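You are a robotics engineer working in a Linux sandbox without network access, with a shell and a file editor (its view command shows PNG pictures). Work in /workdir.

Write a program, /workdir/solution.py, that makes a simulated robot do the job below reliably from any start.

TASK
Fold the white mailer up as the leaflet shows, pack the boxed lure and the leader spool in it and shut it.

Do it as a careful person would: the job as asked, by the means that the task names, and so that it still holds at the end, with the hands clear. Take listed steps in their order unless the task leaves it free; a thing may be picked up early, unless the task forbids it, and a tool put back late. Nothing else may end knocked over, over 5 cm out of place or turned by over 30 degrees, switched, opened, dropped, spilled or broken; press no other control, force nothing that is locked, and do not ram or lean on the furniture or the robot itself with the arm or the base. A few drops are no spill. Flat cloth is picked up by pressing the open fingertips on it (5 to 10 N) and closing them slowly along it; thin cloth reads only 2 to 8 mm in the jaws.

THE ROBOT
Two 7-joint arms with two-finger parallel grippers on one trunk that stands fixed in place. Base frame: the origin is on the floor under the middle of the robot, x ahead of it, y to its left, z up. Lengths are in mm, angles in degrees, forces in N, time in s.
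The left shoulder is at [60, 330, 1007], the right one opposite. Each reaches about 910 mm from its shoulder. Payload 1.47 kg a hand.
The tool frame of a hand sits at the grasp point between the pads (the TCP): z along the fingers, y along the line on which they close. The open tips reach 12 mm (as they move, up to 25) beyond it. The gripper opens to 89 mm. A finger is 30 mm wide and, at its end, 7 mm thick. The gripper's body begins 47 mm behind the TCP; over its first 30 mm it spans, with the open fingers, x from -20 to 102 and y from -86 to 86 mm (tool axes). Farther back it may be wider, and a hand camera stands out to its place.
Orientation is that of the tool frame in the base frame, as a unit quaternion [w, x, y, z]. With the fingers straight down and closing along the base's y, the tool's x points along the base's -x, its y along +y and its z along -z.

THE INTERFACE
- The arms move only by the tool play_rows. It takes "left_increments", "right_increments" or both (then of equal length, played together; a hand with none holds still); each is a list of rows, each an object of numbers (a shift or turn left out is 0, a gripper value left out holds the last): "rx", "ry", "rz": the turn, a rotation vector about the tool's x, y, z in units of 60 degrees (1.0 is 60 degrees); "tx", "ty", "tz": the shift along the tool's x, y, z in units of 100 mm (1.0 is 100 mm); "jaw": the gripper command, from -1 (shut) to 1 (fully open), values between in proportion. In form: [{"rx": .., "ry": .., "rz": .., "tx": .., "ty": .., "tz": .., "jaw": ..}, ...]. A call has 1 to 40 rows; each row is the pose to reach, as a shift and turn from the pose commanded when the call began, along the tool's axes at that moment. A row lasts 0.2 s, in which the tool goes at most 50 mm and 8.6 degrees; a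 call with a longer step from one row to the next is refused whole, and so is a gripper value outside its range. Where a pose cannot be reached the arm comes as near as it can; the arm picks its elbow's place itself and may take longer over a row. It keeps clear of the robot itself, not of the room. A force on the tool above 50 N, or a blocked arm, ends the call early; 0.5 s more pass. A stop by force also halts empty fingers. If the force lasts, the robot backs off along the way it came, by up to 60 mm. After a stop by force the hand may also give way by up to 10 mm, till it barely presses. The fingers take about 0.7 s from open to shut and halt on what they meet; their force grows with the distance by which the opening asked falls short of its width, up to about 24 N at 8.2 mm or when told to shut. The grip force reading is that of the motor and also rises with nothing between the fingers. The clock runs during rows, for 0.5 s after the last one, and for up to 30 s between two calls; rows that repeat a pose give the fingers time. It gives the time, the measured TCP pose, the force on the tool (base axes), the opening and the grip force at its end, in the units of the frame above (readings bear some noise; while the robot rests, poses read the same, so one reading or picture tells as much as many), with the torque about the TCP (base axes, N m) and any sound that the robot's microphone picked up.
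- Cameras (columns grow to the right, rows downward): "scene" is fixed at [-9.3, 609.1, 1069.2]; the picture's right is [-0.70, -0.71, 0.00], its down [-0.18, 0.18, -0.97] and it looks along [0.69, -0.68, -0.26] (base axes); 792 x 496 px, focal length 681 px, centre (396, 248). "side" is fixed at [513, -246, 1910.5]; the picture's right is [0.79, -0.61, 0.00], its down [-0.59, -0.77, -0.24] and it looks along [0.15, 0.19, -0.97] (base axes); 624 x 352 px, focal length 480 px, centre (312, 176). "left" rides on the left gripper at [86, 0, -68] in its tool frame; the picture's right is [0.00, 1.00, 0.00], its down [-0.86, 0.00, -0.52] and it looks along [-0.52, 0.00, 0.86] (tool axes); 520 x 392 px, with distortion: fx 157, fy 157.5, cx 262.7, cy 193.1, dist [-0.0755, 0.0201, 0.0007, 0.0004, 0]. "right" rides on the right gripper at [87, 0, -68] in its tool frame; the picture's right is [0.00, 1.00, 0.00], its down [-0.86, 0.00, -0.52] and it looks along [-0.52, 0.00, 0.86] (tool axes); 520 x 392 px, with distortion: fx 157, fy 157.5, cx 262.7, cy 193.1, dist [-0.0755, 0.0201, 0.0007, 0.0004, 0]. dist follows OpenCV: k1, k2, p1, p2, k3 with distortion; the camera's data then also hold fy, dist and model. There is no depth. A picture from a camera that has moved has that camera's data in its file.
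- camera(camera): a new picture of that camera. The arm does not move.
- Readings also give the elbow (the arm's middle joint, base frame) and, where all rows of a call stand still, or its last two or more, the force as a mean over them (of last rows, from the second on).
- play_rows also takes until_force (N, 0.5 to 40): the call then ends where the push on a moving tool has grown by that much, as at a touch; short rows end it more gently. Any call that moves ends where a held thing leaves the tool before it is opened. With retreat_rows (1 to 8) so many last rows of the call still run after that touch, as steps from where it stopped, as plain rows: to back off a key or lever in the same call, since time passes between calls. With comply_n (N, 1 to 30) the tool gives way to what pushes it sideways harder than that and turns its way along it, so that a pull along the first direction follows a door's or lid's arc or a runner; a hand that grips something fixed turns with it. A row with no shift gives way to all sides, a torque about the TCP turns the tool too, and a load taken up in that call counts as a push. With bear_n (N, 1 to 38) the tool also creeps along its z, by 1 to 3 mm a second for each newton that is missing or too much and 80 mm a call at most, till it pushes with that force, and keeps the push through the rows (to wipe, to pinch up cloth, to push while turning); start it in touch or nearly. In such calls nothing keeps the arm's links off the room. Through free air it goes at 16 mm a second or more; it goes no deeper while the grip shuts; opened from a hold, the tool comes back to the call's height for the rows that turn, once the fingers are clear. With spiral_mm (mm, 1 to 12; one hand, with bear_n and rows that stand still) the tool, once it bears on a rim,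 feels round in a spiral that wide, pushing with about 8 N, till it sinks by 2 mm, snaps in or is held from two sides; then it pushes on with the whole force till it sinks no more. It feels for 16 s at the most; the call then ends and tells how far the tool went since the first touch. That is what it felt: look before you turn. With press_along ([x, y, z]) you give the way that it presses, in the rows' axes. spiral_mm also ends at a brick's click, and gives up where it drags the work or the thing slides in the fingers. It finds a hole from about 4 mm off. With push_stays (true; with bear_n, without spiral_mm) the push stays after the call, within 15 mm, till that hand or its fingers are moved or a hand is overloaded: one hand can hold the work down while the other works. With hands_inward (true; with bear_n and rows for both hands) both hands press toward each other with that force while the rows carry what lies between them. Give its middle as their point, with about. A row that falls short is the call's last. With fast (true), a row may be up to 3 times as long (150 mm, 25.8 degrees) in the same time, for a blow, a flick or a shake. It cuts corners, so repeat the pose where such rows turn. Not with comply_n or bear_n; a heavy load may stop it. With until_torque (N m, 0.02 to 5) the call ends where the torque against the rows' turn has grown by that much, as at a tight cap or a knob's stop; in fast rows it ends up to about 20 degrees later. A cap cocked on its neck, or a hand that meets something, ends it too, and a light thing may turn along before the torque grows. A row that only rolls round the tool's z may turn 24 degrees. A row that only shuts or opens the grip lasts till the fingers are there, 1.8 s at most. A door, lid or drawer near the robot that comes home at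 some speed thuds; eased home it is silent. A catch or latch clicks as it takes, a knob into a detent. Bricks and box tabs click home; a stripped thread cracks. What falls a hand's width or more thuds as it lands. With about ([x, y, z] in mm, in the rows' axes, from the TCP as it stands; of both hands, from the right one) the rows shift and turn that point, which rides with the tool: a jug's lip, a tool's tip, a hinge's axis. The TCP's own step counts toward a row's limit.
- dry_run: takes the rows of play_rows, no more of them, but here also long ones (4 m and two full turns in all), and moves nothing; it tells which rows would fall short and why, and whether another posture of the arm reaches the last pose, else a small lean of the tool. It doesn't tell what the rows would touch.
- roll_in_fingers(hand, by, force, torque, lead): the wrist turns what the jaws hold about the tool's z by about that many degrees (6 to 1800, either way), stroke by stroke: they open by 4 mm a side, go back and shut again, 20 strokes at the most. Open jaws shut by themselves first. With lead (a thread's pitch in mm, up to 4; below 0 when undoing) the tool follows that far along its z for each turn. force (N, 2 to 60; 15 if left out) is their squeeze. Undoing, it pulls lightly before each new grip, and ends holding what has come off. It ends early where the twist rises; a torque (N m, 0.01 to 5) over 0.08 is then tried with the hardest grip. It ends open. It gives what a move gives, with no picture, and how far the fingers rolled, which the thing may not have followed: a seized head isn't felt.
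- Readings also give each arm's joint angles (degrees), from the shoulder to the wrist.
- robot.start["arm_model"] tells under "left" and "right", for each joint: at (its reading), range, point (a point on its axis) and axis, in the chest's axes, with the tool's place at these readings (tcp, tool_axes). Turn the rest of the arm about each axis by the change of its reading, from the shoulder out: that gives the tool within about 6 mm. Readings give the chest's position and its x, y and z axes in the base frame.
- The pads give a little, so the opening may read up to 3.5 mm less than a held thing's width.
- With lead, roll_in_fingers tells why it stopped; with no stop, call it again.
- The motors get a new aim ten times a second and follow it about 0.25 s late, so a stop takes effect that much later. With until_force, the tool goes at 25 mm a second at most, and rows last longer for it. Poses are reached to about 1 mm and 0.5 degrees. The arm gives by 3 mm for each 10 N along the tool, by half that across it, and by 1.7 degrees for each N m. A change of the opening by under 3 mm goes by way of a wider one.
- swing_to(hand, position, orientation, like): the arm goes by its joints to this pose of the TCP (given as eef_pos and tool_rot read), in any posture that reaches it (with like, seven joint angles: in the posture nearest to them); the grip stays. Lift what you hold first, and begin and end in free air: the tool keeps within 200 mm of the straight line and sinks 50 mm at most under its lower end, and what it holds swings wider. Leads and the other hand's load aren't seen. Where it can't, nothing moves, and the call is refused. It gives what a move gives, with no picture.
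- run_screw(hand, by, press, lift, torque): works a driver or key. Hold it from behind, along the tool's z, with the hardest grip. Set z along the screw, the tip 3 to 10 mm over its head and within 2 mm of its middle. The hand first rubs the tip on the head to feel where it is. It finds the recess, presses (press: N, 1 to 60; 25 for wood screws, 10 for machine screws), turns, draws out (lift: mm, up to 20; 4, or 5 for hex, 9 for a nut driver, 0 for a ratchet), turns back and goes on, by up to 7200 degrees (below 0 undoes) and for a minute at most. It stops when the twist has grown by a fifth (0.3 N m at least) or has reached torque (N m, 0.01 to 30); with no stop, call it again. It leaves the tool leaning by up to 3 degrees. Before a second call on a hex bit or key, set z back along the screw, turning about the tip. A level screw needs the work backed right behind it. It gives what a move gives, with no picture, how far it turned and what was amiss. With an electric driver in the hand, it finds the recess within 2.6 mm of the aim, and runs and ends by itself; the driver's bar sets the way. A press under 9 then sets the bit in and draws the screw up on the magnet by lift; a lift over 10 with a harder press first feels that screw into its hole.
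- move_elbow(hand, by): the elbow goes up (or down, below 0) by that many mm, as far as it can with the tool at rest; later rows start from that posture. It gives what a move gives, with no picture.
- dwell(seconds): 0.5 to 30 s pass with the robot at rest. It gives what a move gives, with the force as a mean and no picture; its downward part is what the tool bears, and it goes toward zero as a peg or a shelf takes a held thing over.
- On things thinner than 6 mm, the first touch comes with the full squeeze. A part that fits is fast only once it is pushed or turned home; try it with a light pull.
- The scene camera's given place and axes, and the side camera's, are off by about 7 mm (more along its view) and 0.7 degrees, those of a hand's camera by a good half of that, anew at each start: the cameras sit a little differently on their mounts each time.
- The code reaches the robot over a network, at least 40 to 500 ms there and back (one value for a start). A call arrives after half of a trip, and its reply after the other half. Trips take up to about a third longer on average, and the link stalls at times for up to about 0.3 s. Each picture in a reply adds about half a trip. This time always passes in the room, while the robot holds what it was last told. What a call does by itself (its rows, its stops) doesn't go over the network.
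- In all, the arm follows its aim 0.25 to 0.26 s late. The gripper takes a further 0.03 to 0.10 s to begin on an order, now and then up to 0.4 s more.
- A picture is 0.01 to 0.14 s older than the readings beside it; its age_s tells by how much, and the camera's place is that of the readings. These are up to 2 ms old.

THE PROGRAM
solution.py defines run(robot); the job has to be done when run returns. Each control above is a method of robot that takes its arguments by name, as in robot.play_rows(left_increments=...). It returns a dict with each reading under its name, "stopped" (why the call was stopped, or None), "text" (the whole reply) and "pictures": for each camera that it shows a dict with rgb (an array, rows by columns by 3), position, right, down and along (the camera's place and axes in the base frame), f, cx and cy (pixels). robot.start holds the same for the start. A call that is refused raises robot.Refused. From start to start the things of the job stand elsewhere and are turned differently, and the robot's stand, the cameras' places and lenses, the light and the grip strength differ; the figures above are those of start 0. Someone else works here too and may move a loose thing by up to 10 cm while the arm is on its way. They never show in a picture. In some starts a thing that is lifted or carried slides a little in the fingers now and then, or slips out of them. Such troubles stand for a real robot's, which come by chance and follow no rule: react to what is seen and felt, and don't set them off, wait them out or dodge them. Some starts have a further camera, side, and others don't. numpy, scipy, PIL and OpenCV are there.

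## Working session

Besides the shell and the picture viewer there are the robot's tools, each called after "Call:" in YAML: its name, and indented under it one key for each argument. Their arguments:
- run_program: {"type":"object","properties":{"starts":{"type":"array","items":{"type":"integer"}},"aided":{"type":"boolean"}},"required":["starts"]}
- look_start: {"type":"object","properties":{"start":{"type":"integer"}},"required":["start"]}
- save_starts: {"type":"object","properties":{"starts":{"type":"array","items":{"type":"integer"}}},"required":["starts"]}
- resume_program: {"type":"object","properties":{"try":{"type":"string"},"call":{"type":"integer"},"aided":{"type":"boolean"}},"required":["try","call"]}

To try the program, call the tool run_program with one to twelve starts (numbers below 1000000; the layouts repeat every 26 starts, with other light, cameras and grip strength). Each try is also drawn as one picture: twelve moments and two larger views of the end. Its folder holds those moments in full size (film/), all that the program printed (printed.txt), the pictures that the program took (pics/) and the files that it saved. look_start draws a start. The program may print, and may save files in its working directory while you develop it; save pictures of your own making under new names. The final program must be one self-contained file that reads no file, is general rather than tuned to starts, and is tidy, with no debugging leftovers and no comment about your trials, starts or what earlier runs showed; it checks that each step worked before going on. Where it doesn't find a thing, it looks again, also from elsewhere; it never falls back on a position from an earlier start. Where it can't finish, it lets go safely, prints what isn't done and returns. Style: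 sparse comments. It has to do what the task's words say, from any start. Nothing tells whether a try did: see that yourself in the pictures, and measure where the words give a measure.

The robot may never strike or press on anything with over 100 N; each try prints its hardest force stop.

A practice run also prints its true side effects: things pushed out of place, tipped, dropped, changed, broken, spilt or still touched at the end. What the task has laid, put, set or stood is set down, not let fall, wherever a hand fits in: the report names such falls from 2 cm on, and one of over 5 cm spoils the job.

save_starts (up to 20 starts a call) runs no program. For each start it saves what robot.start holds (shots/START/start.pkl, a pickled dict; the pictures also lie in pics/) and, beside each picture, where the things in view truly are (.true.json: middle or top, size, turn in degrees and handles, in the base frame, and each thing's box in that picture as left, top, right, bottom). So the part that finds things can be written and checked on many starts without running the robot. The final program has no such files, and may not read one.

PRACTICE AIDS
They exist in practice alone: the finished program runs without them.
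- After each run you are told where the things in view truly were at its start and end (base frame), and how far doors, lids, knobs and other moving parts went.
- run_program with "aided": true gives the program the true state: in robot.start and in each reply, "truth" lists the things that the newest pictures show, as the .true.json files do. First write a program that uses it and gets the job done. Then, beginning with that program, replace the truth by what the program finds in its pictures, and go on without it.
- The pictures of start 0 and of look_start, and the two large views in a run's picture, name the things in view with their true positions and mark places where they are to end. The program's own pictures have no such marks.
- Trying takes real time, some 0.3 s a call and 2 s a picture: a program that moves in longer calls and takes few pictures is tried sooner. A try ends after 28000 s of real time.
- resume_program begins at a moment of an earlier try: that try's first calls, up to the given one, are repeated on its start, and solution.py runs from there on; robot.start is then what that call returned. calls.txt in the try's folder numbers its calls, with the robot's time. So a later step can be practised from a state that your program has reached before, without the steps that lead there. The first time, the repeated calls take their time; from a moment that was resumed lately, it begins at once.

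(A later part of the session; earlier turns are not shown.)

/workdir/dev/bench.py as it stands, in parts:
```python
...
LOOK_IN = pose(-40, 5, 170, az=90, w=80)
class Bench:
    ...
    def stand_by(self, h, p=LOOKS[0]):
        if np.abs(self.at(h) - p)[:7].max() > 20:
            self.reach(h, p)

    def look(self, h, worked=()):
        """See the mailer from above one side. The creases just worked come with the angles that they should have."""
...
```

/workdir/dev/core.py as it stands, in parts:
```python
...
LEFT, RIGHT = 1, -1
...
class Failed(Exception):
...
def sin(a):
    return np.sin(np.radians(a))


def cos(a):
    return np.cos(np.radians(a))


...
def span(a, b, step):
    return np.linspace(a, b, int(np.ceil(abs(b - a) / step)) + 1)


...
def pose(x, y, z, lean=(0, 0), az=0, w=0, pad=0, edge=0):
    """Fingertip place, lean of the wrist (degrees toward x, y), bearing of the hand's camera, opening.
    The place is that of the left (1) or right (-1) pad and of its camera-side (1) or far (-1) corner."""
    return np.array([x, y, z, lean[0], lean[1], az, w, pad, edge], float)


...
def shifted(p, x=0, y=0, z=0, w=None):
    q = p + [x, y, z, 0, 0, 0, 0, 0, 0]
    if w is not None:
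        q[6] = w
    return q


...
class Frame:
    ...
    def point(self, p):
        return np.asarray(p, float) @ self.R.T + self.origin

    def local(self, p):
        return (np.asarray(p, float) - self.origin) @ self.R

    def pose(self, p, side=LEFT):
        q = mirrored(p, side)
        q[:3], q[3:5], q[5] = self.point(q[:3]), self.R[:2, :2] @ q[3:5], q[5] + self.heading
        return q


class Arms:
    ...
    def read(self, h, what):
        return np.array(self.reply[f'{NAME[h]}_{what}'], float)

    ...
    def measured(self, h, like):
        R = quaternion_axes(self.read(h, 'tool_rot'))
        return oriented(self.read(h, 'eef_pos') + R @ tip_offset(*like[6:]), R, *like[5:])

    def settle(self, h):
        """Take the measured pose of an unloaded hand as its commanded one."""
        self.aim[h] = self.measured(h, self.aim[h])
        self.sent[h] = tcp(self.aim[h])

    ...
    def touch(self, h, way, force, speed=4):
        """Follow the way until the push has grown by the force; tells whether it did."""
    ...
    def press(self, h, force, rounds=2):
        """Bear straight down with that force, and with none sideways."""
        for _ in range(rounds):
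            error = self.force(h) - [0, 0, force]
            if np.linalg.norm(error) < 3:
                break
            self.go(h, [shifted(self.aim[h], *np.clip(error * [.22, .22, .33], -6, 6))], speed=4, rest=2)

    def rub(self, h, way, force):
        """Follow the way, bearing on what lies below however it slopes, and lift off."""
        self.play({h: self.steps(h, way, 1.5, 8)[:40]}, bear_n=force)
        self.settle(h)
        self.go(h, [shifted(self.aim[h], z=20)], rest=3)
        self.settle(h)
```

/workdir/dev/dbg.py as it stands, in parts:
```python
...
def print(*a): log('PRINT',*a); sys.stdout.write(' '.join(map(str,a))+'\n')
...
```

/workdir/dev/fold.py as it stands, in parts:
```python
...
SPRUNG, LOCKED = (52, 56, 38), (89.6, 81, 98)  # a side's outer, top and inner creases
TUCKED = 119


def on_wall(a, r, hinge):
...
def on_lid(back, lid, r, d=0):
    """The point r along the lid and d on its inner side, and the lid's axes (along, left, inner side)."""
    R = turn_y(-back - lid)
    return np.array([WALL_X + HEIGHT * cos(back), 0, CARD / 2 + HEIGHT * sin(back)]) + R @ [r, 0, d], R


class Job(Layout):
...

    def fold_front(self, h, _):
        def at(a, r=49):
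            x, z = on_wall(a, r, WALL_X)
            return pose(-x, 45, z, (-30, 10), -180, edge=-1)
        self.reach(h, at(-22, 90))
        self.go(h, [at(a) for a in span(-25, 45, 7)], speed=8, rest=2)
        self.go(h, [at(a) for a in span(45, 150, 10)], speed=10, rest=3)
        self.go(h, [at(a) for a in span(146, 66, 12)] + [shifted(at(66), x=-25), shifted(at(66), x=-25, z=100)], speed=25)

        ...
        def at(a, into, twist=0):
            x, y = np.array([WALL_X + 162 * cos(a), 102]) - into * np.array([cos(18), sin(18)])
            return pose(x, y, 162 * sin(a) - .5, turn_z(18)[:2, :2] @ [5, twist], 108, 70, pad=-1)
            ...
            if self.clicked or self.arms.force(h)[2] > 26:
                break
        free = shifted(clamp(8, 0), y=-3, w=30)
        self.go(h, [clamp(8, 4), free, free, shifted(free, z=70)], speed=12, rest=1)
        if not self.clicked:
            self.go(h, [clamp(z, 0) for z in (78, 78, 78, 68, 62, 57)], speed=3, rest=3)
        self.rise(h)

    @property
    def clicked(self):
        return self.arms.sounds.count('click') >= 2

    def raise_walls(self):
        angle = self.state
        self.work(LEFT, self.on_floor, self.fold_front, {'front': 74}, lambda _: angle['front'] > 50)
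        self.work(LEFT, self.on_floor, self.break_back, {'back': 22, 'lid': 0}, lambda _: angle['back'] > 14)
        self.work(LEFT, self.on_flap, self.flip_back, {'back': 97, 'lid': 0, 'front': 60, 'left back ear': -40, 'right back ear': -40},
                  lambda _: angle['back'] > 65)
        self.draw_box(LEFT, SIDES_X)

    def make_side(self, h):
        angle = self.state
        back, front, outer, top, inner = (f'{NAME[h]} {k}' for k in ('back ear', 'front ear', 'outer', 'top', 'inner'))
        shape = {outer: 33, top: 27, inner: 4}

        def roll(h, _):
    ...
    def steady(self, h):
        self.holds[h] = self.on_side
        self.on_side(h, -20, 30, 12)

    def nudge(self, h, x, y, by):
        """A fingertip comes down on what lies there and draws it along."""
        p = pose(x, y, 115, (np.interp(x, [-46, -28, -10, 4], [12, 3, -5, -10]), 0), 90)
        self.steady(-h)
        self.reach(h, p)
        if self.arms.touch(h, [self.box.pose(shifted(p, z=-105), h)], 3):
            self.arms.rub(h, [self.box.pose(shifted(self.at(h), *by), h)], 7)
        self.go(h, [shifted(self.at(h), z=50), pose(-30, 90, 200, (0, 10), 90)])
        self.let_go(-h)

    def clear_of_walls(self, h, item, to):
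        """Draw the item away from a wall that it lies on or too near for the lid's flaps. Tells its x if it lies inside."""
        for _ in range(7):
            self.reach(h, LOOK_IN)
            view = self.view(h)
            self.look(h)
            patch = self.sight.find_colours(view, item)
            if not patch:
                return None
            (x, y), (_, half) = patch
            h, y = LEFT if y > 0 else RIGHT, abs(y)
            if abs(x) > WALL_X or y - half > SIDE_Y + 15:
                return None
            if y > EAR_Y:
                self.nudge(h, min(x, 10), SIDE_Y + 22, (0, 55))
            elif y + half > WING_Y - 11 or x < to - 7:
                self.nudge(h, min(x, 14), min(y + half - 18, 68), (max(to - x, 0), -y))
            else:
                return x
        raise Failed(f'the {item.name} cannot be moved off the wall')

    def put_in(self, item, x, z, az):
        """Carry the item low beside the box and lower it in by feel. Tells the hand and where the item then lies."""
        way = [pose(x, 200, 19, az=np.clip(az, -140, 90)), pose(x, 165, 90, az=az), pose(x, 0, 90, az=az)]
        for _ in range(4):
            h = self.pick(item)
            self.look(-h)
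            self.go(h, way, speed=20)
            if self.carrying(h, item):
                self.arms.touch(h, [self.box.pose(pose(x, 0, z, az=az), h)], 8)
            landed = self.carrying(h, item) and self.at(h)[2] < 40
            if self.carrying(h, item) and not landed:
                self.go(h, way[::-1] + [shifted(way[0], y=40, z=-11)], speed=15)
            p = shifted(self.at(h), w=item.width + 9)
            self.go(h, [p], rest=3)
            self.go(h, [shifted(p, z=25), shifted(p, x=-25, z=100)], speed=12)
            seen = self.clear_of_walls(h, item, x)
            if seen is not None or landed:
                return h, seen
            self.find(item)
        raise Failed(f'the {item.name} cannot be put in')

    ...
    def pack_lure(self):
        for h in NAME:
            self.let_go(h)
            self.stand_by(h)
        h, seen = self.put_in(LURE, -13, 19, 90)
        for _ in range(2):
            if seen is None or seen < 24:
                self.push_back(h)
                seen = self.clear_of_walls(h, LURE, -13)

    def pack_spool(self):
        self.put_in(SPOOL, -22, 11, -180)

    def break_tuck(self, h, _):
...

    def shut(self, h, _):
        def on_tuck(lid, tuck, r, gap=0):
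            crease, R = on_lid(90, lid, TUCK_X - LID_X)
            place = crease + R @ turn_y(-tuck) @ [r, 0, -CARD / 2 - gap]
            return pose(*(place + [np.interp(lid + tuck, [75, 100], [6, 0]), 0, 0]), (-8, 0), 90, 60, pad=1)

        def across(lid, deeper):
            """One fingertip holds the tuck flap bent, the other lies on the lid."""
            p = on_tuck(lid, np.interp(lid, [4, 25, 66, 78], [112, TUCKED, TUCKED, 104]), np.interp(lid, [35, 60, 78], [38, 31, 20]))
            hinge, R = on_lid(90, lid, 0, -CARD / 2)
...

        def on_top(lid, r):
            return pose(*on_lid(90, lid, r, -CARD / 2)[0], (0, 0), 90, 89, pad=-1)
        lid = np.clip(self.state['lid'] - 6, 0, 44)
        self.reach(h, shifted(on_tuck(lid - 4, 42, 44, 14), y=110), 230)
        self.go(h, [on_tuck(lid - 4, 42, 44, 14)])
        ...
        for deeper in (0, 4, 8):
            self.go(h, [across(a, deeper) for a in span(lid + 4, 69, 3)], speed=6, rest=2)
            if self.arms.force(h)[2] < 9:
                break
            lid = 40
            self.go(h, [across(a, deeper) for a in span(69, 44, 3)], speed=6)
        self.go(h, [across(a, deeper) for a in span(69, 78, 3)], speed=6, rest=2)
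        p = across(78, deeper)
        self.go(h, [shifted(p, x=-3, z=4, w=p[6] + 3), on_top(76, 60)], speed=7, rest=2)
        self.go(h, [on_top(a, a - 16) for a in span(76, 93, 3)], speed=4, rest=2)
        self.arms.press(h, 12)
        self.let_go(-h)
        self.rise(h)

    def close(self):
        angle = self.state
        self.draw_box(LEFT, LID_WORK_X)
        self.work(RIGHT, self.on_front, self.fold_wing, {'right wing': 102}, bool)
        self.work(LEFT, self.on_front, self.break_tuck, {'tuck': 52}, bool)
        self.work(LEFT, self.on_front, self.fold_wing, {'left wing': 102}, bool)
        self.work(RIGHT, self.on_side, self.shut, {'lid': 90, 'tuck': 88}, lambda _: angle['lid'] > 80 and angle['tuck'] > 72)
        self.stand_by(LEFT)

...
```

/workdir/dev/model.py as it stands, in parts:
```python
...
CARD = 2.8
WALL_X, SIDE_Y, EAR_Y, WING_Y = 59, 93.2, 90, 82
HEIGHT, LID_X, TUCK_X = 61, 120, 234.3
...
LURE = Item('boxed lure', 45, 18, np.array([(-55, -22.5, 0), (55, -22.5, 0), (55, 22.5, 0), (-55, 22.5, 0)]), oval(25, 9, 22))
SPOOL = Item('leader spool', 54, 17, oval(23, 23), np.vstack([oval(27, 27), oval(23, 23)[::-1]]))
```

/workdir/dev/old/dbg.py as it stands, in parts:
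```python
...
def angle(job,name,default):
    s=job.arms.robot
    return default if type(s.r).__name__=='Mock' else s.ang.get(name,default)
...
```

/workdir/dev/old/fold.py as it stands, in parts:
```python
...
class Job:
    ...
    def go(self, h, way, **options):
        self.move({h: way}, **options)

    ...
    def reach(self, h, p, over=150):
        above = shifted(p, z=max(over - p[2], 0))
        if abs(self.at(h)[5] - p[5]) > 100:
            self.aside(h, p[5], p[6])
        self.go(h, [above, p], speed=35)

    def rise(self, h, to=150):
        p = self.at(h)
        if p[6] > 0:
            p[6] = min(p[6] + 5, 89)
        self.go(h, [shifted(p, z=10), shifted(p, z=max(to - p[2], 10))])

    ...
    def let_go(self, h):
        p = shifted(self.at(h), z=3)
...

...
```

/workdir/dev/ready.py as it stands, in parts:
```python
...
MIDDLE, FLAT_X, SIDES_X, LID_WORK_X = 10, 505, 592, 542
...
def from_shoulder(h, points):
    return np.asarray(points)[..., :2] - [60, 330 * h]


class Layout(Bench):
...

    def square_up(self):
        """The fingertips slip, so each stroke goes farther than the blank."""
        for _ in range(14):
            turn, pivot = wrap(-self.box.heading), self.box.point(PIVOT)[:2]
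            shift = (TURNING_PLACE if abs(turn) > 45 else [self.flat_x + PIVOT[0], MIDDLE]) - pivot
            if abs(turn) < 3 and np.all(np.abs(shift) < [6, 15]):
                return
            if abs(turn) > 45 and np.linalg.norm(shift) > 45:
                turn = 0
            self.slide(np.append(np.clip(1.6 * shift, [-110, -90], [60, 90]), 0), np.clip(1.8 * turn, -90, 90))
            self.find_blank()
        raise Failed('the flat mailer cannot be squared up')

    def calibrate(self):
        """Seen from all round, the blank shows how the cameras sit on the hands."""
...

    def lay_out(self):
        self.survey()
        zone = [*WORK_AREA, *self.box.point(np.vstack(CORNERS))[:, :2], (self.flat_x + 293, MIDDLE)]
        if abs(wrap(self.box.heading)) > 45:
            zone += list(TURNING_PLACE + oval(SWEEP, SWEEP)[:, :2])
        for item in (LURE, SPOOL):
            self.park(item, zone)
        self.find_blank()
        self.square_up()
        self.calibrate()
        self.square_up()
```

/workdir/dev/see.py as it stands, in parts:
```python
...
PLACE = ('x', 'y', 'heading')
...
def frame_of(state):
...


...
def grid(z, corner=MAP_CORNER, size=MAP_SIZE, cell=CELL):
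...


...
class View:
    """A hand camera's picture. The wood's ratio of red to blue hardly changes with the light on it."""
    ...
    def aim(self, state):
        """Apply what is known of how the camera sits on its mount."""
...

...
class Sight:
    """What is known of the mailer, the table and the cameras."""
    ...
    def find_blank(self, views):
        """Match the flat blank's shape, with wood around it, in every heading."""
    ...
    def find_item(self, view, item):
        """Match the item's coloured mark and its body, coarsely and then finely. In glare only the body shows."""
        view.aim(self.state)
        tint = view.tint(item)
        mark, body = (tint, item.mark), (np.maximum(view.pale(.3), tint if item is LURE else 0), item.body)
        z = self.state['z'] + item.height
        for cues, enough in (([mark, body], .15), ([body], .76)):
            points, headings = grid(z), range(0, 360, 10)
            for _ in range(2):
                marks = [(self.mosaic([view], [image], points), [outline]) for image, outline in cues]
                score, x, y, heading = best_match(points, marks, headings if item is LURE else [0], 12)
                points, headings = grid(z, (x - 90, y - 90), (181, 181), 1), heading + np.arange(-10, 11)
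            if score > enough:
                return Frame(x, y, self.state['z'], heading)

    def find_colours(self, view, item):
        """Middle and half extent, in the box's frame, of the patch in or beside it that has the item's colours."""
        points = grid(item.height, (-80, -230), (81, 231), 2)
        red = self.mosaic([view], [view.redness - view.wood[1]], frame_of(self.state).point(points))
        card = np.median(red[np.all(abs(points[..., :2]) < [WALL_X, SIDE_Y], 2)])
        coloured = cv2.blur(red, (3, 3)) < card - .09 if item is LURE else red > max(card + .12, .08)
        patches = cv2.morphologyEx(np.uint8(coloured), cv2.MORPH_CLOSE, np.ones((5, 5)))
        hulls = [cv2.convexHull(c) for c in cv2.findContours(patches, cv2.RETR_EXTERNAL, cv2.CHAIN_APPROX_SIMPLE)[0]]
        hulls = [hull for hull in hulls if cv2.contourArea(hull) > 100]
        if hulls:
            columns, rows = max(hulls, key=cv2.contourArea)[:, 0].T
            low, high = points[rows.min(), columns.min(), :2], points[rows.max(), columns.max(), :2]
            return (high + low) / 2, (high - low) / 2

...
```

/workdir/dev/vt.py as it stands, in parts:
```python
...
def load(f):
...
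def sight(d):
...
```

```bash
cd /workdir; for s in 272 275; do echo == $s; grep -n -m1 -B14 -A6 "passed its limit" runs/067_start$s/log.txt | cut -c1-170; grep -E "SURVEY|FEEL" runs/067_start$s/log.txt; done; echo == 064 272;  grep -m1 -B7 -A4 "fold_front" runs/064_start272/log.txt | cut -c1-170; grep -h "fold_front:[56]" runs/067_*/log.txt | cut -c1-110 | grep ":6"
```

```text
== 272
59-[64] slide:7<square_up l[-0.6  0.  -0.4]w0 r[ 0.1 -0.2  0.6]w0
60-[65] slide:8<square_up l[-2.4  1.4  7.1]w0 r[-1.1 -0.4  4.5]w0
61-[66] slide:9<square_up l[-2.1  1.5  6.9]w0 r[-1.7  0.9  5.1]w0 M[507, 8, 741, 0, 0]
62-[67] slide:10<square_up l[0.1 0.4 1. ]w0 r[-0.1 -0.3 -0.4]w0
63-[70] FIND_BLANK [507.    8.9  -0.1] err [-0.3  0.5 -0.1]
64-[71] _go:8<reach l[-0.3 -0.4 -0.1]w89
65-[74] _go:8<reach r[-0.3  0.6  0.4]w50
66-[75] _go:8<bear r[-5.1 -2.6 13.6]w51 M[509, 9, 741, 0, 0]
67-[76] press:6<bear r[-4.9 -2.1 16.7]w52
68-[77] press:6<bear r[-4.6 -1.6 19.3]w52
69-[78] press:6<bear r[-4.2 -2.3 20.4]w52
70-[79] LOOK l True 0.97 148 0.1s err [-0.3  1.2 -0.1] [508.4  10.3  -0.1]
71-[82] _go:8<reach l[ 0.3 -0.6  0.4]w0 r[-3.6 -0.8 19.3]w52
72-[83] _go:8<fold_front l[-3.   1.1 -2.5]w0 r[-2.3 -1.9 20.3]w51 F=39 B=3 M[510, 10, 744, -1, 3]
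73:  [84] STOP stopped in row 14 (right hand): the force on the tool passed its limit at 50 N (the readings are from after th
74-[84] _go:8<fold_front l[-6.3  1.9 11.3]w0 r[-5.3 -5.4 33.8]w49 F=132 B=0 M[520, 9, 741, -2, 0]
75-PRINT backing off: stopped in row 14 (right hand): the force on the tool passed its limit at 50 N (the readings are from after the stop); the commanded pose is now the
76-[85] _go:8<back_off l[-1.  -1.2  2.7]w25 r[0.6 0.8 2.5]w49 F=126 M[525, 12, 741, -4, 0]
77-[86] _go:8<back_off l[-2.6  0.2 -1.2]w25 r[1.3 0.1 2.3]w49 F=90 M[532, 14, 741, -9, 0]
78-[87] _go:8<back_off l[0.5 0.4 0.9]w25 r[1.  0.1 2.7]w49 F=70
79-[90] _go:8<rise r[ 0.1 -0.2 -0.6]w55
[12] FEEL_TABLE 739.70
[12] SURVEY edge 432.0
== 275
39-[34] slide:8<square_up l[-2.6  1.7  7.2]w0 r[-2.2 -1.5  4.6]w0
40-[35] slide:9<square_up l[1.3 3.6 8.3]w0 r[1.3 1.5 5.1]w0 M[502, -1, 741, -1, 0]
41-[36] slide:10<square_up l[ 0.1 -0.1  0. ]w0 r[-0.3  0.2  0.2]w0
42-[39] FIND_BLANK [501.   -2.5  -0.6] err [-0.5 -0.7  0.3]
43-[48] CALIBRATE err [ 0.1 -0.1 -0.1] [-0.1  0.1 -0.2  2.8  0.   1.8 -0.1 -0.2 -0.2 -0.8 -0.1 -2.1]
44-[51] _go:8<reach l[-0.1  0.   0.4]w89
45-[52] _go:8<reach r[ 0.   0.1 -0.1]w50
46-[53] _go:8<bear r[-3.4 -2.2 11.6]w51
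47-[54] press:6<bear r[-5.7 -2.9 17.4]w51
48-[55] press:6<bear r[-5.5 -2.5 20.6]w51
49-[56] press:6<bear r[-1.8 -1.8 18.9]w51
50-[57] LOOK l True 0.98 142 0.2s err [-0.2  0.5 -0.1] [502.2  -0.7  -1. ]
51-[60] _go:8<reach l[-0.1 -0.3 -0.3]w0 r[-1.6 -1.5 18.6]w51
52-[61] _go:8<fold_front l[-2.4  0.6 -2.9]w0 r[-2.2 -1.1 20.2]w51 F=39 B=3 M[503, -1, 745, -1, 3]
53:  [62] STOP stopped in row 14 (right hand): the force on the tool passed its limit at 50 N (the readings are from after th
54-[62] _go:8<fold_front l[-3.8  2.   8.7]w0 r[-2.7 -1.8 19.8]w50 F=133 B=0 M[512, -2, 741, -3, 0]
55-PRINT backing off: stopped in row 14 (right hand): the force on the tool passed its limit at 50 N (the readings are from after the stop); the commanded pose is now the
56-[63] _go:8<back_off l[-0.2 -1.4  2. ]w25 r[0.7 0.1 3.2]w50 F=130 M[516, 0, 741, -5, 0]
57-[64] _go:8<back_off l[-1.   0.1  0. ]w25 r[ 1.  -0.8  3.8]w50 F=91 M[523, 2, 741, -9, 0]
58-[65] _go:8<back_off l[ 1.1  0.  -0.3]w25 r[1.8 0.5 3.4]w50 F=72 M[525, 3, 741, -10, 0]
59-[68] _go:8<rise r[-0.2 -0.9 -0.7]w55
[13] FEEL_TABLE 739.80
[13] SURVEY edge 432.0
== 064 272
[74] _go:3<reach r[ 0.4  0.5 -0.1]w50
[75] _go:3<bear r[-5.  -2.6 13. ]w51
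[76] press:6<bear r[-4.9 -1.9 16.3]w51
[77] press:6<bear r[-4.7 -1.6 19.2]w51
[78] press:6<bear r[-3.4 -1.6 20.2]w52
[79] LOOK l True 0.96 147 0.2s err [-0.7  0.8 -0.1] [508.7  10.9   0.1]
[82] _go:3<reach l[-0.5  0.7  0.6]w0 r[-3.5 -0.2 19.9]w52
[83] _go:3<fold_front l[-2.7  1.1 -2.5]w0 r[-2.7 -1.6 21.2]w52 F=38 B=3 M[511, 11, 744, 0, 3]
[84] _go:3<fold_front l[-6.3  2.4  9.9]w0 r[-0.9 -0.6 18.4]w52 lfe=-16 F=142 B=0 rfe=-16 M[511, 11, 741, -1, 0]
[85] _go:3<fold_front l[-0.6 -0.2  0.4]w0 r[-0.6  0.2 18.8]w52 lfe=-2 F=74 rfe=-2
[88] _go:3<reach l[-0.7 -1.  -0.1]w89 r[ 0.  -0.6 18.8]w52
[89] LOOK l True 0.97 147 0.5s err [-0.3  0.4 -0. ] [511.2  11.5  -0.7] F=72/74
```

```bash
cd /workdir; grep -h "LOOK.* L=.* T=" runs/06[3-7]*/log.txt | grep -o "L=[0-9/]* T=[0-9/]*" | tr '\n' ';'; echo; grep -c SHORT runs/05[6-9]*/log.txt runs/06*/log.txt | grep -v ":0"; for s in 282 281; do grep -B1 "push_back" runs/067_start$s/log.txt | cut -c1-120; done; grep "shut" runs/067_start282/log.txt | cut -c1-130; python3 - <<'E'
import pickle,glob,cv2,numpy as np
out=[]
for s in (276,278,279):
    fs=sorted(glob.glob(f'runs/067_start{s}/view_*.pkl'))
    for f in (fs[-8],fs[-7],fs[-5]):
        v=pickle.load(open(f,'rb')); out.append(cv2.imdecode(v['pic']['rgb'],1)[:280,150:370,::-1])
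v=pickle.load(open(sorted(glob.glob('runs/067_start277/view_*.pkl'))[-2],'rb')); out.append(cv2.imdecode(v['pic']['rgb'],1)[:280,150:370,::-1])
cv2.imwrite('/tmp/c.png',np.vstack([np.hstack(out[:5]),np.hstack(out[5:])]))
E
```

```text
L=87/91 T=88/88;L=89/91 T=88/88;L=89/91 T=88/88;L=85/91 T=88/88;L=89/91 T=88/88;L=89/91 T=88/88;L=86/91 T=88/88;L=86/91 T=88/88;L=90/91 T=88/88;L=88/91 T=88/88;L=86/91 T=88/88;L=86/91 T=88/88;L=90/91 T=88/88;L=90/91 T=88/88;L=88/91 T=88/88;L=89/91 T=88/88;L=89/91 T=88/88;L=86/91 T=88/88;L=84/84 T=88/96;L=83/82 T=88/96;
runs/057_start229/log.txt:4
runs/062_start263/log.txt:1
runs/067_start272/log.txt:4
runs/067_start275/log.txt:4
[327] _go:8<reach l[-0.2 -0.7 -0.2]w0 r[ 0.1 -0.3  0.3]w30
[328] _go:8<push_back l[-2.1  1.3  5.7]w0 r[0.2 0.1 0.5]w30
[329] _go:8<push_back l[-0.1 -0.2  0.3]w0 r[ 0.1 -0.1  0.2]w30 M[598, 13, 741, -2, 0]
[330] _go:8<push_back l[-0.3 -0.7  0.5]w0 r[-0.2 -0.5 -0.7]w30
[385] _go:8<reach l[ 0.   0.1 -0.1]w0 r[ 0.  -0.4  0.9]w30
[386] _go:8<push_back l[-1.6  0.6  4.2]w0 r[ 0.3  0.1 -0.3]w30 M[589, 10, 741, -1, 0]
[387] _go:8<push_back l[ 0.4 -0.4  0. ]w0 r[-0.1  0.2  0.2]w30 M[609, 9, 741, -1, 0]
[388] _go:8<push_back l[-0.7  0.4  0.2]w0 r[0.1 0.2 0.5]w30
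[418] _go:8<shut l[-3.4  0.6 21. ]w72 r[ 0.1  0.5 -0.9]w60
[419] _go:8<shut l[-3.4 -0.1 21.1]w72 r[-0.1 -1.4  3.1]w60 L=9 T=106
[420] _go:8<shut l[-3.1  0.4 20.4]w72 r[-3.2  0.8  5. ]w54 B=91 L=66 T=110
[421] _go:8<shut l[-3.1  0.3 20.4]w72 r[-1.6 -1.1  4.2]w64 L=74 T=102
[422] _go:8<shut l[-3.3  0.3 20.4]w72 r[ 0.1 -0.4  0.9]w89
[423] _go:8<shut l[-3.2  0.5 20.3]w72 r[ 8.6 -1.6 10.6]w89 L=83 T=96
[424] press:6<shut l[-3.   0.6 20.3]w72 r[ 5.8 -0.5 12.8]w89
[425] press:6<shut l[-3.2  1.  20.1]w72 r[ 3.7 -0.8 12.2]w89
PRINT The mailer is folded, packed and shut.
```

View /tmp/c.png

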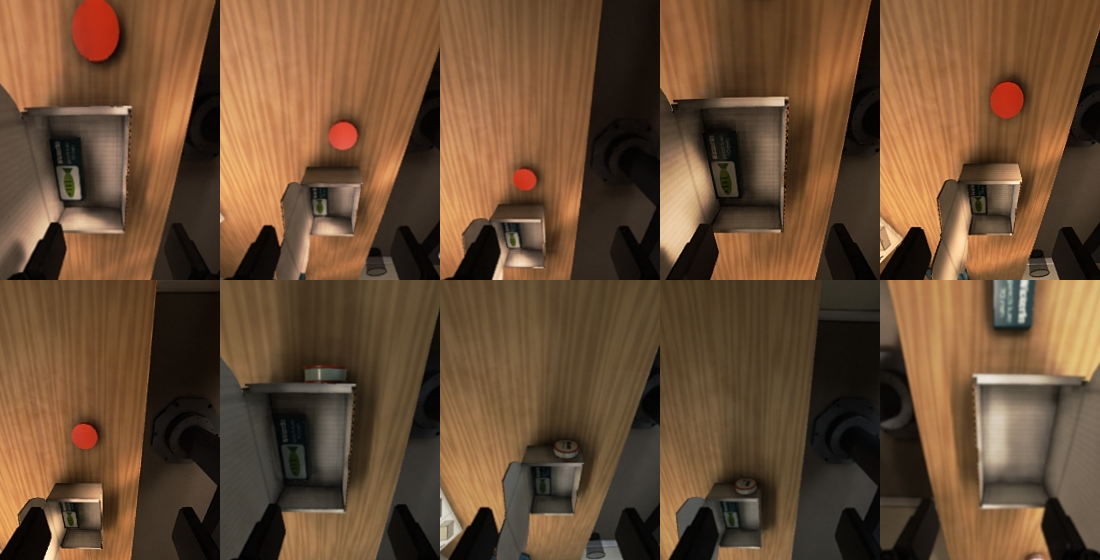

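```bash
cd /workdir; for f in runs/064_*/log.txt runs/067_*/log.txt; do echo -n "${f:5:12}: "; grep "<push_back" $f | grep -v "on_side\|rise\|reach" | grep -o "r\[.*\]w[0-9]*" | awk 'NR%3==2' | tr '\n' ' '; done | sed 's/  */ /g'; echo; awk '/^\[320\]/,/^\[327\]/' runs/067_start282/log.txt | cut -c1-130; grep SHORT -A1 runs/057_start229/log.txt runs/062_start263/log.txt | cut -c1-200 | sed -n '1,2p;$p'
```

```text
064_start272: r[-1.4 -0.7 10.2]w30 064_start273: r[-0.8 -0.8 10.3]w30 064_start274: r[-2.1 -0.7 10.8]w30 064_start275: r[-0.9 -0.8 10. ]w30 064_start276: r[-0.7 -1. 9.7]w30 064_start277: r[-1.2 -0.2 10.1]w30 064_start278: r[-1.3 -0.8 10.3]w30 064_start279: r[-1.3 -1.1 10.4]w30 064_start280: r[-1. -0.5 10.2]w30 064_start281: r[-1.5 -0.7 10.3]w30 064_start282: r[-1.7 -0.8 10.6]w30 064_start283: r[-1.6 -0.3 10.8]w30 067_start272: 067_start273: r[-1.7 -0.8 9.6]w30 067_start274: r[-0.1 0.1 2.6]w29 067_start275: 067_start276: r[ 0.1 -0. 0.1]w30 067_start277: 067_start278: r[-0.2 -0.1 0.2]w30 067_start279: r[ 0.1 -0.1 -0.2]w30 067_start280: r[-1.3 -0.7 7.2]w30 067_start281: r[-0.1 0.2 0.2]w30 067_start282: r[ 0.1 -0.1 0.2]w30 067_start283: r[-0.1 0.2 1.6]w30 
[320] LOOK l True 0.98 119 0.3s err [-0.4 -0.6 -0. ] [588.   13.4  -0.9]
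X  patch  lure l [-9.  5.] [23. 57.] true [-9.1  4.5 12.2] yaw 88 tilt 0
[321] _go:8<reach r[ 0.9 -0.1 -0.3]w30
[322] _go:8<on_side r[-0.7  1.4 -0.8]w30
[323] _go:8<on_side r[ 0.2 -0.2 -0.1]w30
[324] press:6<on_side r[-0.1  0.1  0.2]w30
[325] press:6<on_side r[ 0.1  0.1 -0.3]w30
[326] press:6<on_side r[0.1 0.  0.1]w30
[327] _go:8<reach l[-0.2 -0.7 -0.2]w0 r[ 0.1 -0.3  0.3]w30
runs/057_start229/log.txt:  SHORT left hand out of reach, approached as far as the arm can: row 7 (row 7: the arm is stretched; short by 23.0 mm and 2.0 d
runs/057_start229/log.txt-PRINT backing off: left hand out of reach, approached as far as the arm can: row 7 (row 7: the arm is stretched; short by 23.0 mm and 2.0 degrees)
runs/062_start263/log.txt-PRINT backing off: left hand out of reach, approached as far as the arm can: row 8 (row 8: the arm is stretched; short by 4.0 mm and 0.0 degrees)
```

```bash
cd /workdir; python3 - <<'E'
import glob,re,numpy as np
R=[]
for f in sorted(glob.glob('runs/05[5-9]*/log.txt')+glob.glob('runs/06*/log.txt')):
    L=open(f).read().split('\n'); e=[l for l in L if 'SURVEY edge' in l]
    k=[i for i,l in enumerate(L) if 'LOOK' in l and ' F=' in l]
    if not k: continue
    m=re.findall(r'\[([-\d. ]+)\]',L[k[0]])
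    try: x,y,h=map(float,m[2].split())
    except: continue
    a=np.radians(h); p=np.array([x+221*np.cos(a)-102*np.sin(a),y+221*np.sin(a)+102*np.cos(a)])
    R.append((round(np.hypot(p[0]-60,p[1]-330)),f[5:17],x,y,h,e[0][-5:] if e else '',any('SHORT' in l for l in L[k[0]:k[0]+12])))
R.sort()
print(len(R),[r[0] for r in R]); print(*R[-9:],sep='\n'); print(sorted({r[5] for r in R}))
E
grep -m1 -B2 -A1 SHORT runs/062_start263/log.txt | cut -c1-150;  grep -m1 -B2 -A1 SHORT runs/057_start229/log.txt | cut -c1-150
```

```text
71 [699, 703, 703, 703, 703, 704, 704, 704, 705, 705, 706, 706, 706, 706, 707, 707, 707, 707, 707, 708, 708, 708, 708, 708, 708, 708, 709, 709, 709, 709, 709, 709, 709, 710, 710, 710, 710, 710, 710, 710, 710, 710, 710, 710, 710, 711, 711, 712, 712, 712, 712, 712, 712, 712, 712, 713, 713, 713, 714, 714, 716, 716, 716, 717, 718, 718, 721, 722, 747, 750, 768]
(716, '064_start281', 514.2, 14.9, -2.7, '480.0', False)
(717, '059_start229', 518.2, 11.7, -1.4, '484.0', False)
(718, '057_start218', 514.1, 0.8, -1.9, '432.0', False)
(718, '059_start258', 515.8, 17.6, -3.4, '432.0', False)
(721, '062_start264', 516.2, 4.6, -2.8, '436.0', False)
(722, '062_start263', 520.1, 15.4, -3.0, '480.0', True)
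(747, '067_start275', 523.8, 2.6, -9.8, '432.0', True)
(750, '067_start272', 532.5, 14.2, -9.2, '432.0', True)
(768, '057_start229', 569.4, 7.6, -1.9, '484.0', True)
['428.0', '428.8', '432.0', '436.0', '480.0', '484.0']
[100] fold_front:7<raise_walls l[ 0.1  0.8 -0.1]w0 r[ 1.  -2.  17.8]w52 rfe=-2 F=74 lfe=-2
[104] LOOK l True 0.96 121 0.3s err [ 0.1  0.4 -0.1] [520.1  15.4  -3. ] F=73/74
  SHORT left hand out of reach, approached as far as the arm can: row 8 (row 8: the arm is stretched; short by 4.0 mm and 0.0 de
PRINT backing off: left hand out of reach, approached as far as the arm can: row 8 (row 8: the arm is stretched; short by 4.0 mm and 0.0 degrees)
[84] fold_front:7<raise_walls l[-0.6  0.7  0. ]w0 r[ 0.6 -0.5 16.5]w51 rfe=-5 F=74 lfe=-5
[88] LOOK l True 0.97 152 0.4s err [ 0.1 -0.4  0. ] [569.4   7.6  -1.9] F=72/74
  SHORT left hand out of reach, approached as far as the arm can: row 7 (row 7: the arm is stretched; short by 23.0 mm and 2.0 d
PRINT backing off: left hand out of reach, approached as far as the arm can: row 7 (row 7: the arm is stretched; short by 23.0 mm and 2.0 degrees)
```

```bash
cd /workdir/dev; python3 - <<'E'
def sub(f,a,b):
    s=open(f).read(); assert s.count(a)==1,(f,a,s.count(a)); open(f,'w').write(s.replace(a,b))
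sub('see.py','''        """Match the item's coloured mark and its body, coarsely and then finely. In glare only the body shows."""
''','''        """Match the item's coloured mark and its body. In glare only the body shows; upside down it may be all colour."""
''')
sub('see.py','''(([mark, body], .15), ([body], .76)):''','''(([mark, body], .15), ([body], .76), ([(tint, item.body)], .55)):''')
sub('see.py','''        patches = cv2.morphologyEx(np.uint8(coloured), cv2.MORPH_CLOSE, np.ones((5, 5)))
''','''        behind_wing = (points[..., 0] > 25) & (abs(points[..., 1]) > SIDE_Y)
        patches = cv2.morphologyEx(np.uint8(coloured & ~behind_wing), cv2.MORPH_CLOSE, np.ones((9, 9)))
''')
sub('see.py','''grid(item.height, (-80, -230), (81, 231), 2)''','''grid(item.height, (-80, -200), (81, 201), 2)''')
sub('ready.py','''    def square_up(self):
        """The fingertips slip, so each stroke goes farther than the blank."""
''','''    @property
    def overreach(self):
        """How much farther than planned the left arm has to stretch for the lid's edge."""
        now, planned = (np.linalg.norm(from_shoulder(LEFT, box.point([TUCK_X, WING_Y, 0])))
                        for box in (self.box, Frame(self.flat_x, MIDDLE, 0, 0)))
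        return now - planned

    def square_up(self, look):
        """The fingertips slip, so each stroke goes farther than the blank."""
''')
sub('ready.py','''np.all(np.abs(shift) < [6, 15]):''','''np.all(np.abs(shift) < [6, 15]) and self.overreach < 10:''')
sub('ready.py','''            self.find_blank()
        raise Failed('the flat mailer cannot be squared up')''','''            look()
        raise Failed('the flat mailer cannot be squared up')''')
sub('ready.py','''        self.square_up()
        self.calibrate()
        self.square_up()
''','''        self.square_up(self.find_blank)
        self.calibrate()
        self.square_up(self.find_blank)
''')
sub('fold.py','''    def fold_front(self, h, _):
''','''    def fold_front(self, h, _):
        """Bend the wall over till its ears meet the flat sides."""
''')
sub('fold.py','''span(45, 150, 10)], speed=10, rest=3)''','''span(45, 137, 10)], speed=10, rest=8)''')
sub('fold.py','''span(146, 66, 12)''','''span(133, 66, 12)''')
sub('fold.py','''{'front': 74}, lambda _: angle['front'] > 50)
''','''{'front': 70}, lambda _: angle['front'] > 50)
        if self.overreach > 15:
            self.let_go(RIGHT)
            self.square_up(self.find_blank)
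''')
s=open('fold.py').read()
a=s.index('    def nudge('); b=s.index('    def put_in(')
s=s[:a]+'''    def nudge(self, h, x, y, by):
        """A fingertip comes down on the item and draws it along, or pushes it off the wall's top if it lies that high."""
        p = pose(x, y, 115, (np.interp(x, [-46, -28, -10, 4], [12, 3, -5, -10]), 0), 90)
        self.reach(h, p)
        if self.arms.touch(h, [self.box.pose(shifted(p, z=-105), h)], 3):
            self.steady(-h)
            if self.at(h)[2] > HEIGHT + 10:
                before, past = (shifted(p, y=EAR_Y - y + d * np.sign(by[1]), z=-46) for d in (-60, 18))
                self.go(h, [p, shifted(before, z=46), before], speed=15)
                self.arms.touch(h, [self.box.pose(past, h)], 6)
            else:
                self.arms.rub(h, [self.box.pose(shifted(self.at(h), *by), h)], 7)
        self.go(h, [shifted(self.at(h), z=50), pose(-30, 90, 200, (0, 10), 90)])
        self.let_go(-h)
        self.stand_by(-h)
        # A call that ends by touch takes the load off the holding hand too.
        self.arms.settle(-h)

    def look_in(self, h, item):
        self.reach(h, LOOK_IN)
        views = self.view(h), self.look(h)
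        patches = [self.sight.find_colours(view, item) for view in views]
        return patches[0] or patches[1] or self.sight.find_colours(self.look(-h), item)

    def clear_of_walls(self, h, item, to):
        """Draw the item away from a wall that it lies on or too near for the lid's flaps. Tells its x if it lies inside."""
        for leeway in range(8):
            patch = self.look_in(h, item)
            if not patch:
                return None
            (x, y), (_, half) = patch
            side, y = LEFT if y > 0 else RIGHT, abs(y)
            if abs(x) > WALL_X or y - half > SIDE_Y + 15:
                return None
            if y > EAR_Y:
                self.nudge(side, min(x, 10), SIDE_Y + 22, (0, 55))
            elif y + half > WING_Y - 15 + leeway or x < to - 5 - leeway:
                self.nudge(side, min(x, 14), min(y + half - 18, 68), (max(to - x, 0), -y))
            else:
                return x
        raise Failed(f'the {item.name} cannot be moved off the wall')

'''+s[b:]
open('fold.py','w').write(s)
sub('fold.py','''        h, seen = self.put_in(LURE, -13, 19, 90)''','''        h, seen = self.put_in(LURE, LURE_X, 19, 90)''')
sub('fold.py','''seen < 24:''','''seen < 28:''')
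sub('fold.py','''self.clear_of_walls(h, LURE, -13)''','''self.clear_of_walls(h, LURE, LURE_X)''')
sub('fold.py','''        self.put_in(SPOOL, -22, 11, -180)
''','''        h, _ = self.put_in(SPOOL, SPOOL_X, 11, -180)
        self.clear_of_walls(h, LURE, LURE_X)
''')
sub('fold.py','''TUCKED = 119
''','''TUCKED = 119
LURE_X, SPOOL_X = -13, -22
''')
sub('fold.py','''    def shut(self, h, _):
        def on_tuck(''','''    def tuck_in(self, h, end):
        def on_tuck(''')
sub('fold.py','''
        def on_top(lid, r):
            return pose(*on_lid(90, lid, r, -CARD / 2)[0], (0, 0), 90, 89, pad=-1)
''','')
sub('fold.py','''on_top(76, 60)], speed=7, rest=2)
        self.go(h, [on_top(a, a - 16) for a in span(76, 93, 3)], speed=4, rest=2)
        self.arms.press(h, 12)
        self.let_go(-h)
        self.rise(h)
''','''end], speed=7, rest=2)

    def shut(self, h, _):
        """Tells whether the lid was felt to go right down."""
        way = [pose(*on_lid(90, a, a - 16, -CARD / 2)[0], (0, 0), 90, 89, pad=-1) for a in span(76, 93, 3)]
        (self.tuck_in if self.state['lid'] < 72 else self.reach)(h, way[0])
        self.go(h, way, speed=4, rest=2)
        self.arms.press(h, 12)
        height = self.arms.measured(h, self.arms.aim[h])[2] - self.state['z']
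        self.felt_lid = height  # DBG
        self.let_go(-h)
        self.rise(h)
        return height < HEIGHT + CARD + 4
''')
sub('fold.py','''lambda _: angle['lid'] > 80 and angle['tuck'] > 72)''','''
                  lambda down: down and angle['lid'] > 80 and angle['tuck'] > 72)''')
s=open('fold.py').read().replace("'tuck': 88}, \n","'tuck': 88},\n"); open('fold.py','w').write(s)
# square_up keeps its own way of looking
sub('ready.py','def square_up(self, look):','def square_up(self):')
sub('ready.py','''            look()
''','''            self.find_blank()
''')
for f in('ready.py','fold.py'):
    s=open(f).read().replace('square_up(self.find_blank)','square_up()'); open(f,'w').write(s)
E
cd ..; cat > /tmp/t4.py <<'E'
import pickle,glob,cv2,numpy as np,sys,os
os.chdir('/workdir/dev'); exec(''.join(open(f+'.py').read() for f in 'core model see bench ready fold'.split())); os.chdir('..')
np.set_printoptions(precision=0,suppress=True)
from multiprocessing import Pool
cv2.setNumThreads(1)
def load(f):
    v=pickle.load(open(f,'rb')); pic=dict(v['pic']); pic['rgb']=cv2.imdecode(pic['rgb'],1)
    s=Sight(); s.state.update(v['state'])
    return v,s,View(LEFT if v['cam']=='left' else RIGHT,{**v['reply'],'pictures':{v['cam']:pic}},s.state)
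def one(d):
    out=[];n=0; fs=sorted(glob.glob(d+'/view_*.pkl')); first=True
    for i,f in enumerate(fs):
        v,s,view=load(f)
        if i<4 or ('067' in d and i>len(fs)-7 and 'find' in v['where']):
            p=s.find_item(view,SPOOL); t=v['T']['leader spool']['centre']
            if p and np.linalg.norm(p.origin[:2]-t[:2])>25 or i>4 and p: out.append(f'{f[5:]} spool {p.origin[:2]} {t}')
        if v.get('doubts',{}).get('front')==25 and first and '067' in d:
            first=False; was=[s.state[k] for k in PLACE]; ok=s.find_blank([view]); out.append(f"blank {ok} {np.array([s.state[k] for k in PLACE])} {v['T']['white mailer']['centre']}")
        if '067' in d and v['state']['left inner']==98 and v['state']['right wing']==0 and v['ang'].get('left inner',0)>80 and ('clear_of' in v['where'] or 'put_in' in v['where']):
            for item in (LURE,SPOOL):
                t=frame_of(s.state).local(v['T'][item.name]['centre']); p=s.find_colours(view,item); tilt=v['T'][item.name]['tilt']%180
                if (p and np.linalg.norm(p[0]-t[:2])>(15 if abs(t[1])<20 else 70) and not tilt and abs(t[1])<100 or p and abs(t[1])>260) or (not p and abs(t[1])<110) or tilt==90: out.append(f"{f[9:]} {v['where'][:20]} {item.name} {t} {tilt} {p}")
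    return out
with Pool(6) as P:
    for o in P.map(one,sorted(glob.glob('runs/06[1347]_*'))):
        for l in o: print(l)
E
time python3 /tmp/t4.py 2>&1 | tail -42 | cut -c1-150
```

```text
064_start274/view_004.pkl spool [ 707. -312.] [720.0, -341.0, 748.0]
064_start277/view_004.pkl spool [ 674. -321.] [683.0, -345.0, 748.0]
blank True [533.  14.  -9.] [533.0, 13.0, 741.0]
blank False [505.   8.   0.] [509.0, 10.0, 741.0]
067_start274/view_004.pkl spool [ 707. -312.] [720.0, -341.0, 748.0]
blank False [508.   9.  -1.] [512.0, 11.0, 741.0]
blank True [524.   3. -10.] [524.0, 2.0, 742.0]
blank False [505.   7.   0.] [509.0, 10.0, 741.0]
067_start276/view_329.pkl spool [ 567. -168.] [568.0, -160.0, 748.0]
067_start277/view_004.pkl spool [ 674. -321.] [683.0, -345.0, 748.0]
blank False [509.  15.   0.] [513.0, 16.0, 741.0]
blank False [504.  11.   0.] [511.0, 12.0, 741.0]
067_start278/view_344.pkl spool [ 560. -210.] [557.0, -213.0, 748.0]
blank False [506.  -1.   2.] [509.0, 0.0, 741.0]
start279/view_337.pkl clear_of_walls:4<put leader spool [ -27. -101.   27.] 90 (array([ -25., -103.]), array([29., 11.]))
start279/view_339.pkl look:8<clear_of_wall leader spool [ -27. -101.   27.] 90 (array([-27., -90.]), array([31., 30.]))
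blank False [505.  14.  -1.] [508.0, 16.0, 741.0]
blank False [508.  10.  -1.] [511.0, 11.0, 741.0]
blank False [505.   1.   2.] [508.0, 2.0, 741.0]
blank False [510.   7.  -0.] [512.0, 9.0, 741.0]
067_start283/view_353.pkl spool [ 568. -203.] [570.0, -195.0, 748.0]
real	0m36.362s
user	1m1.232s
sys	0m10.296s
```

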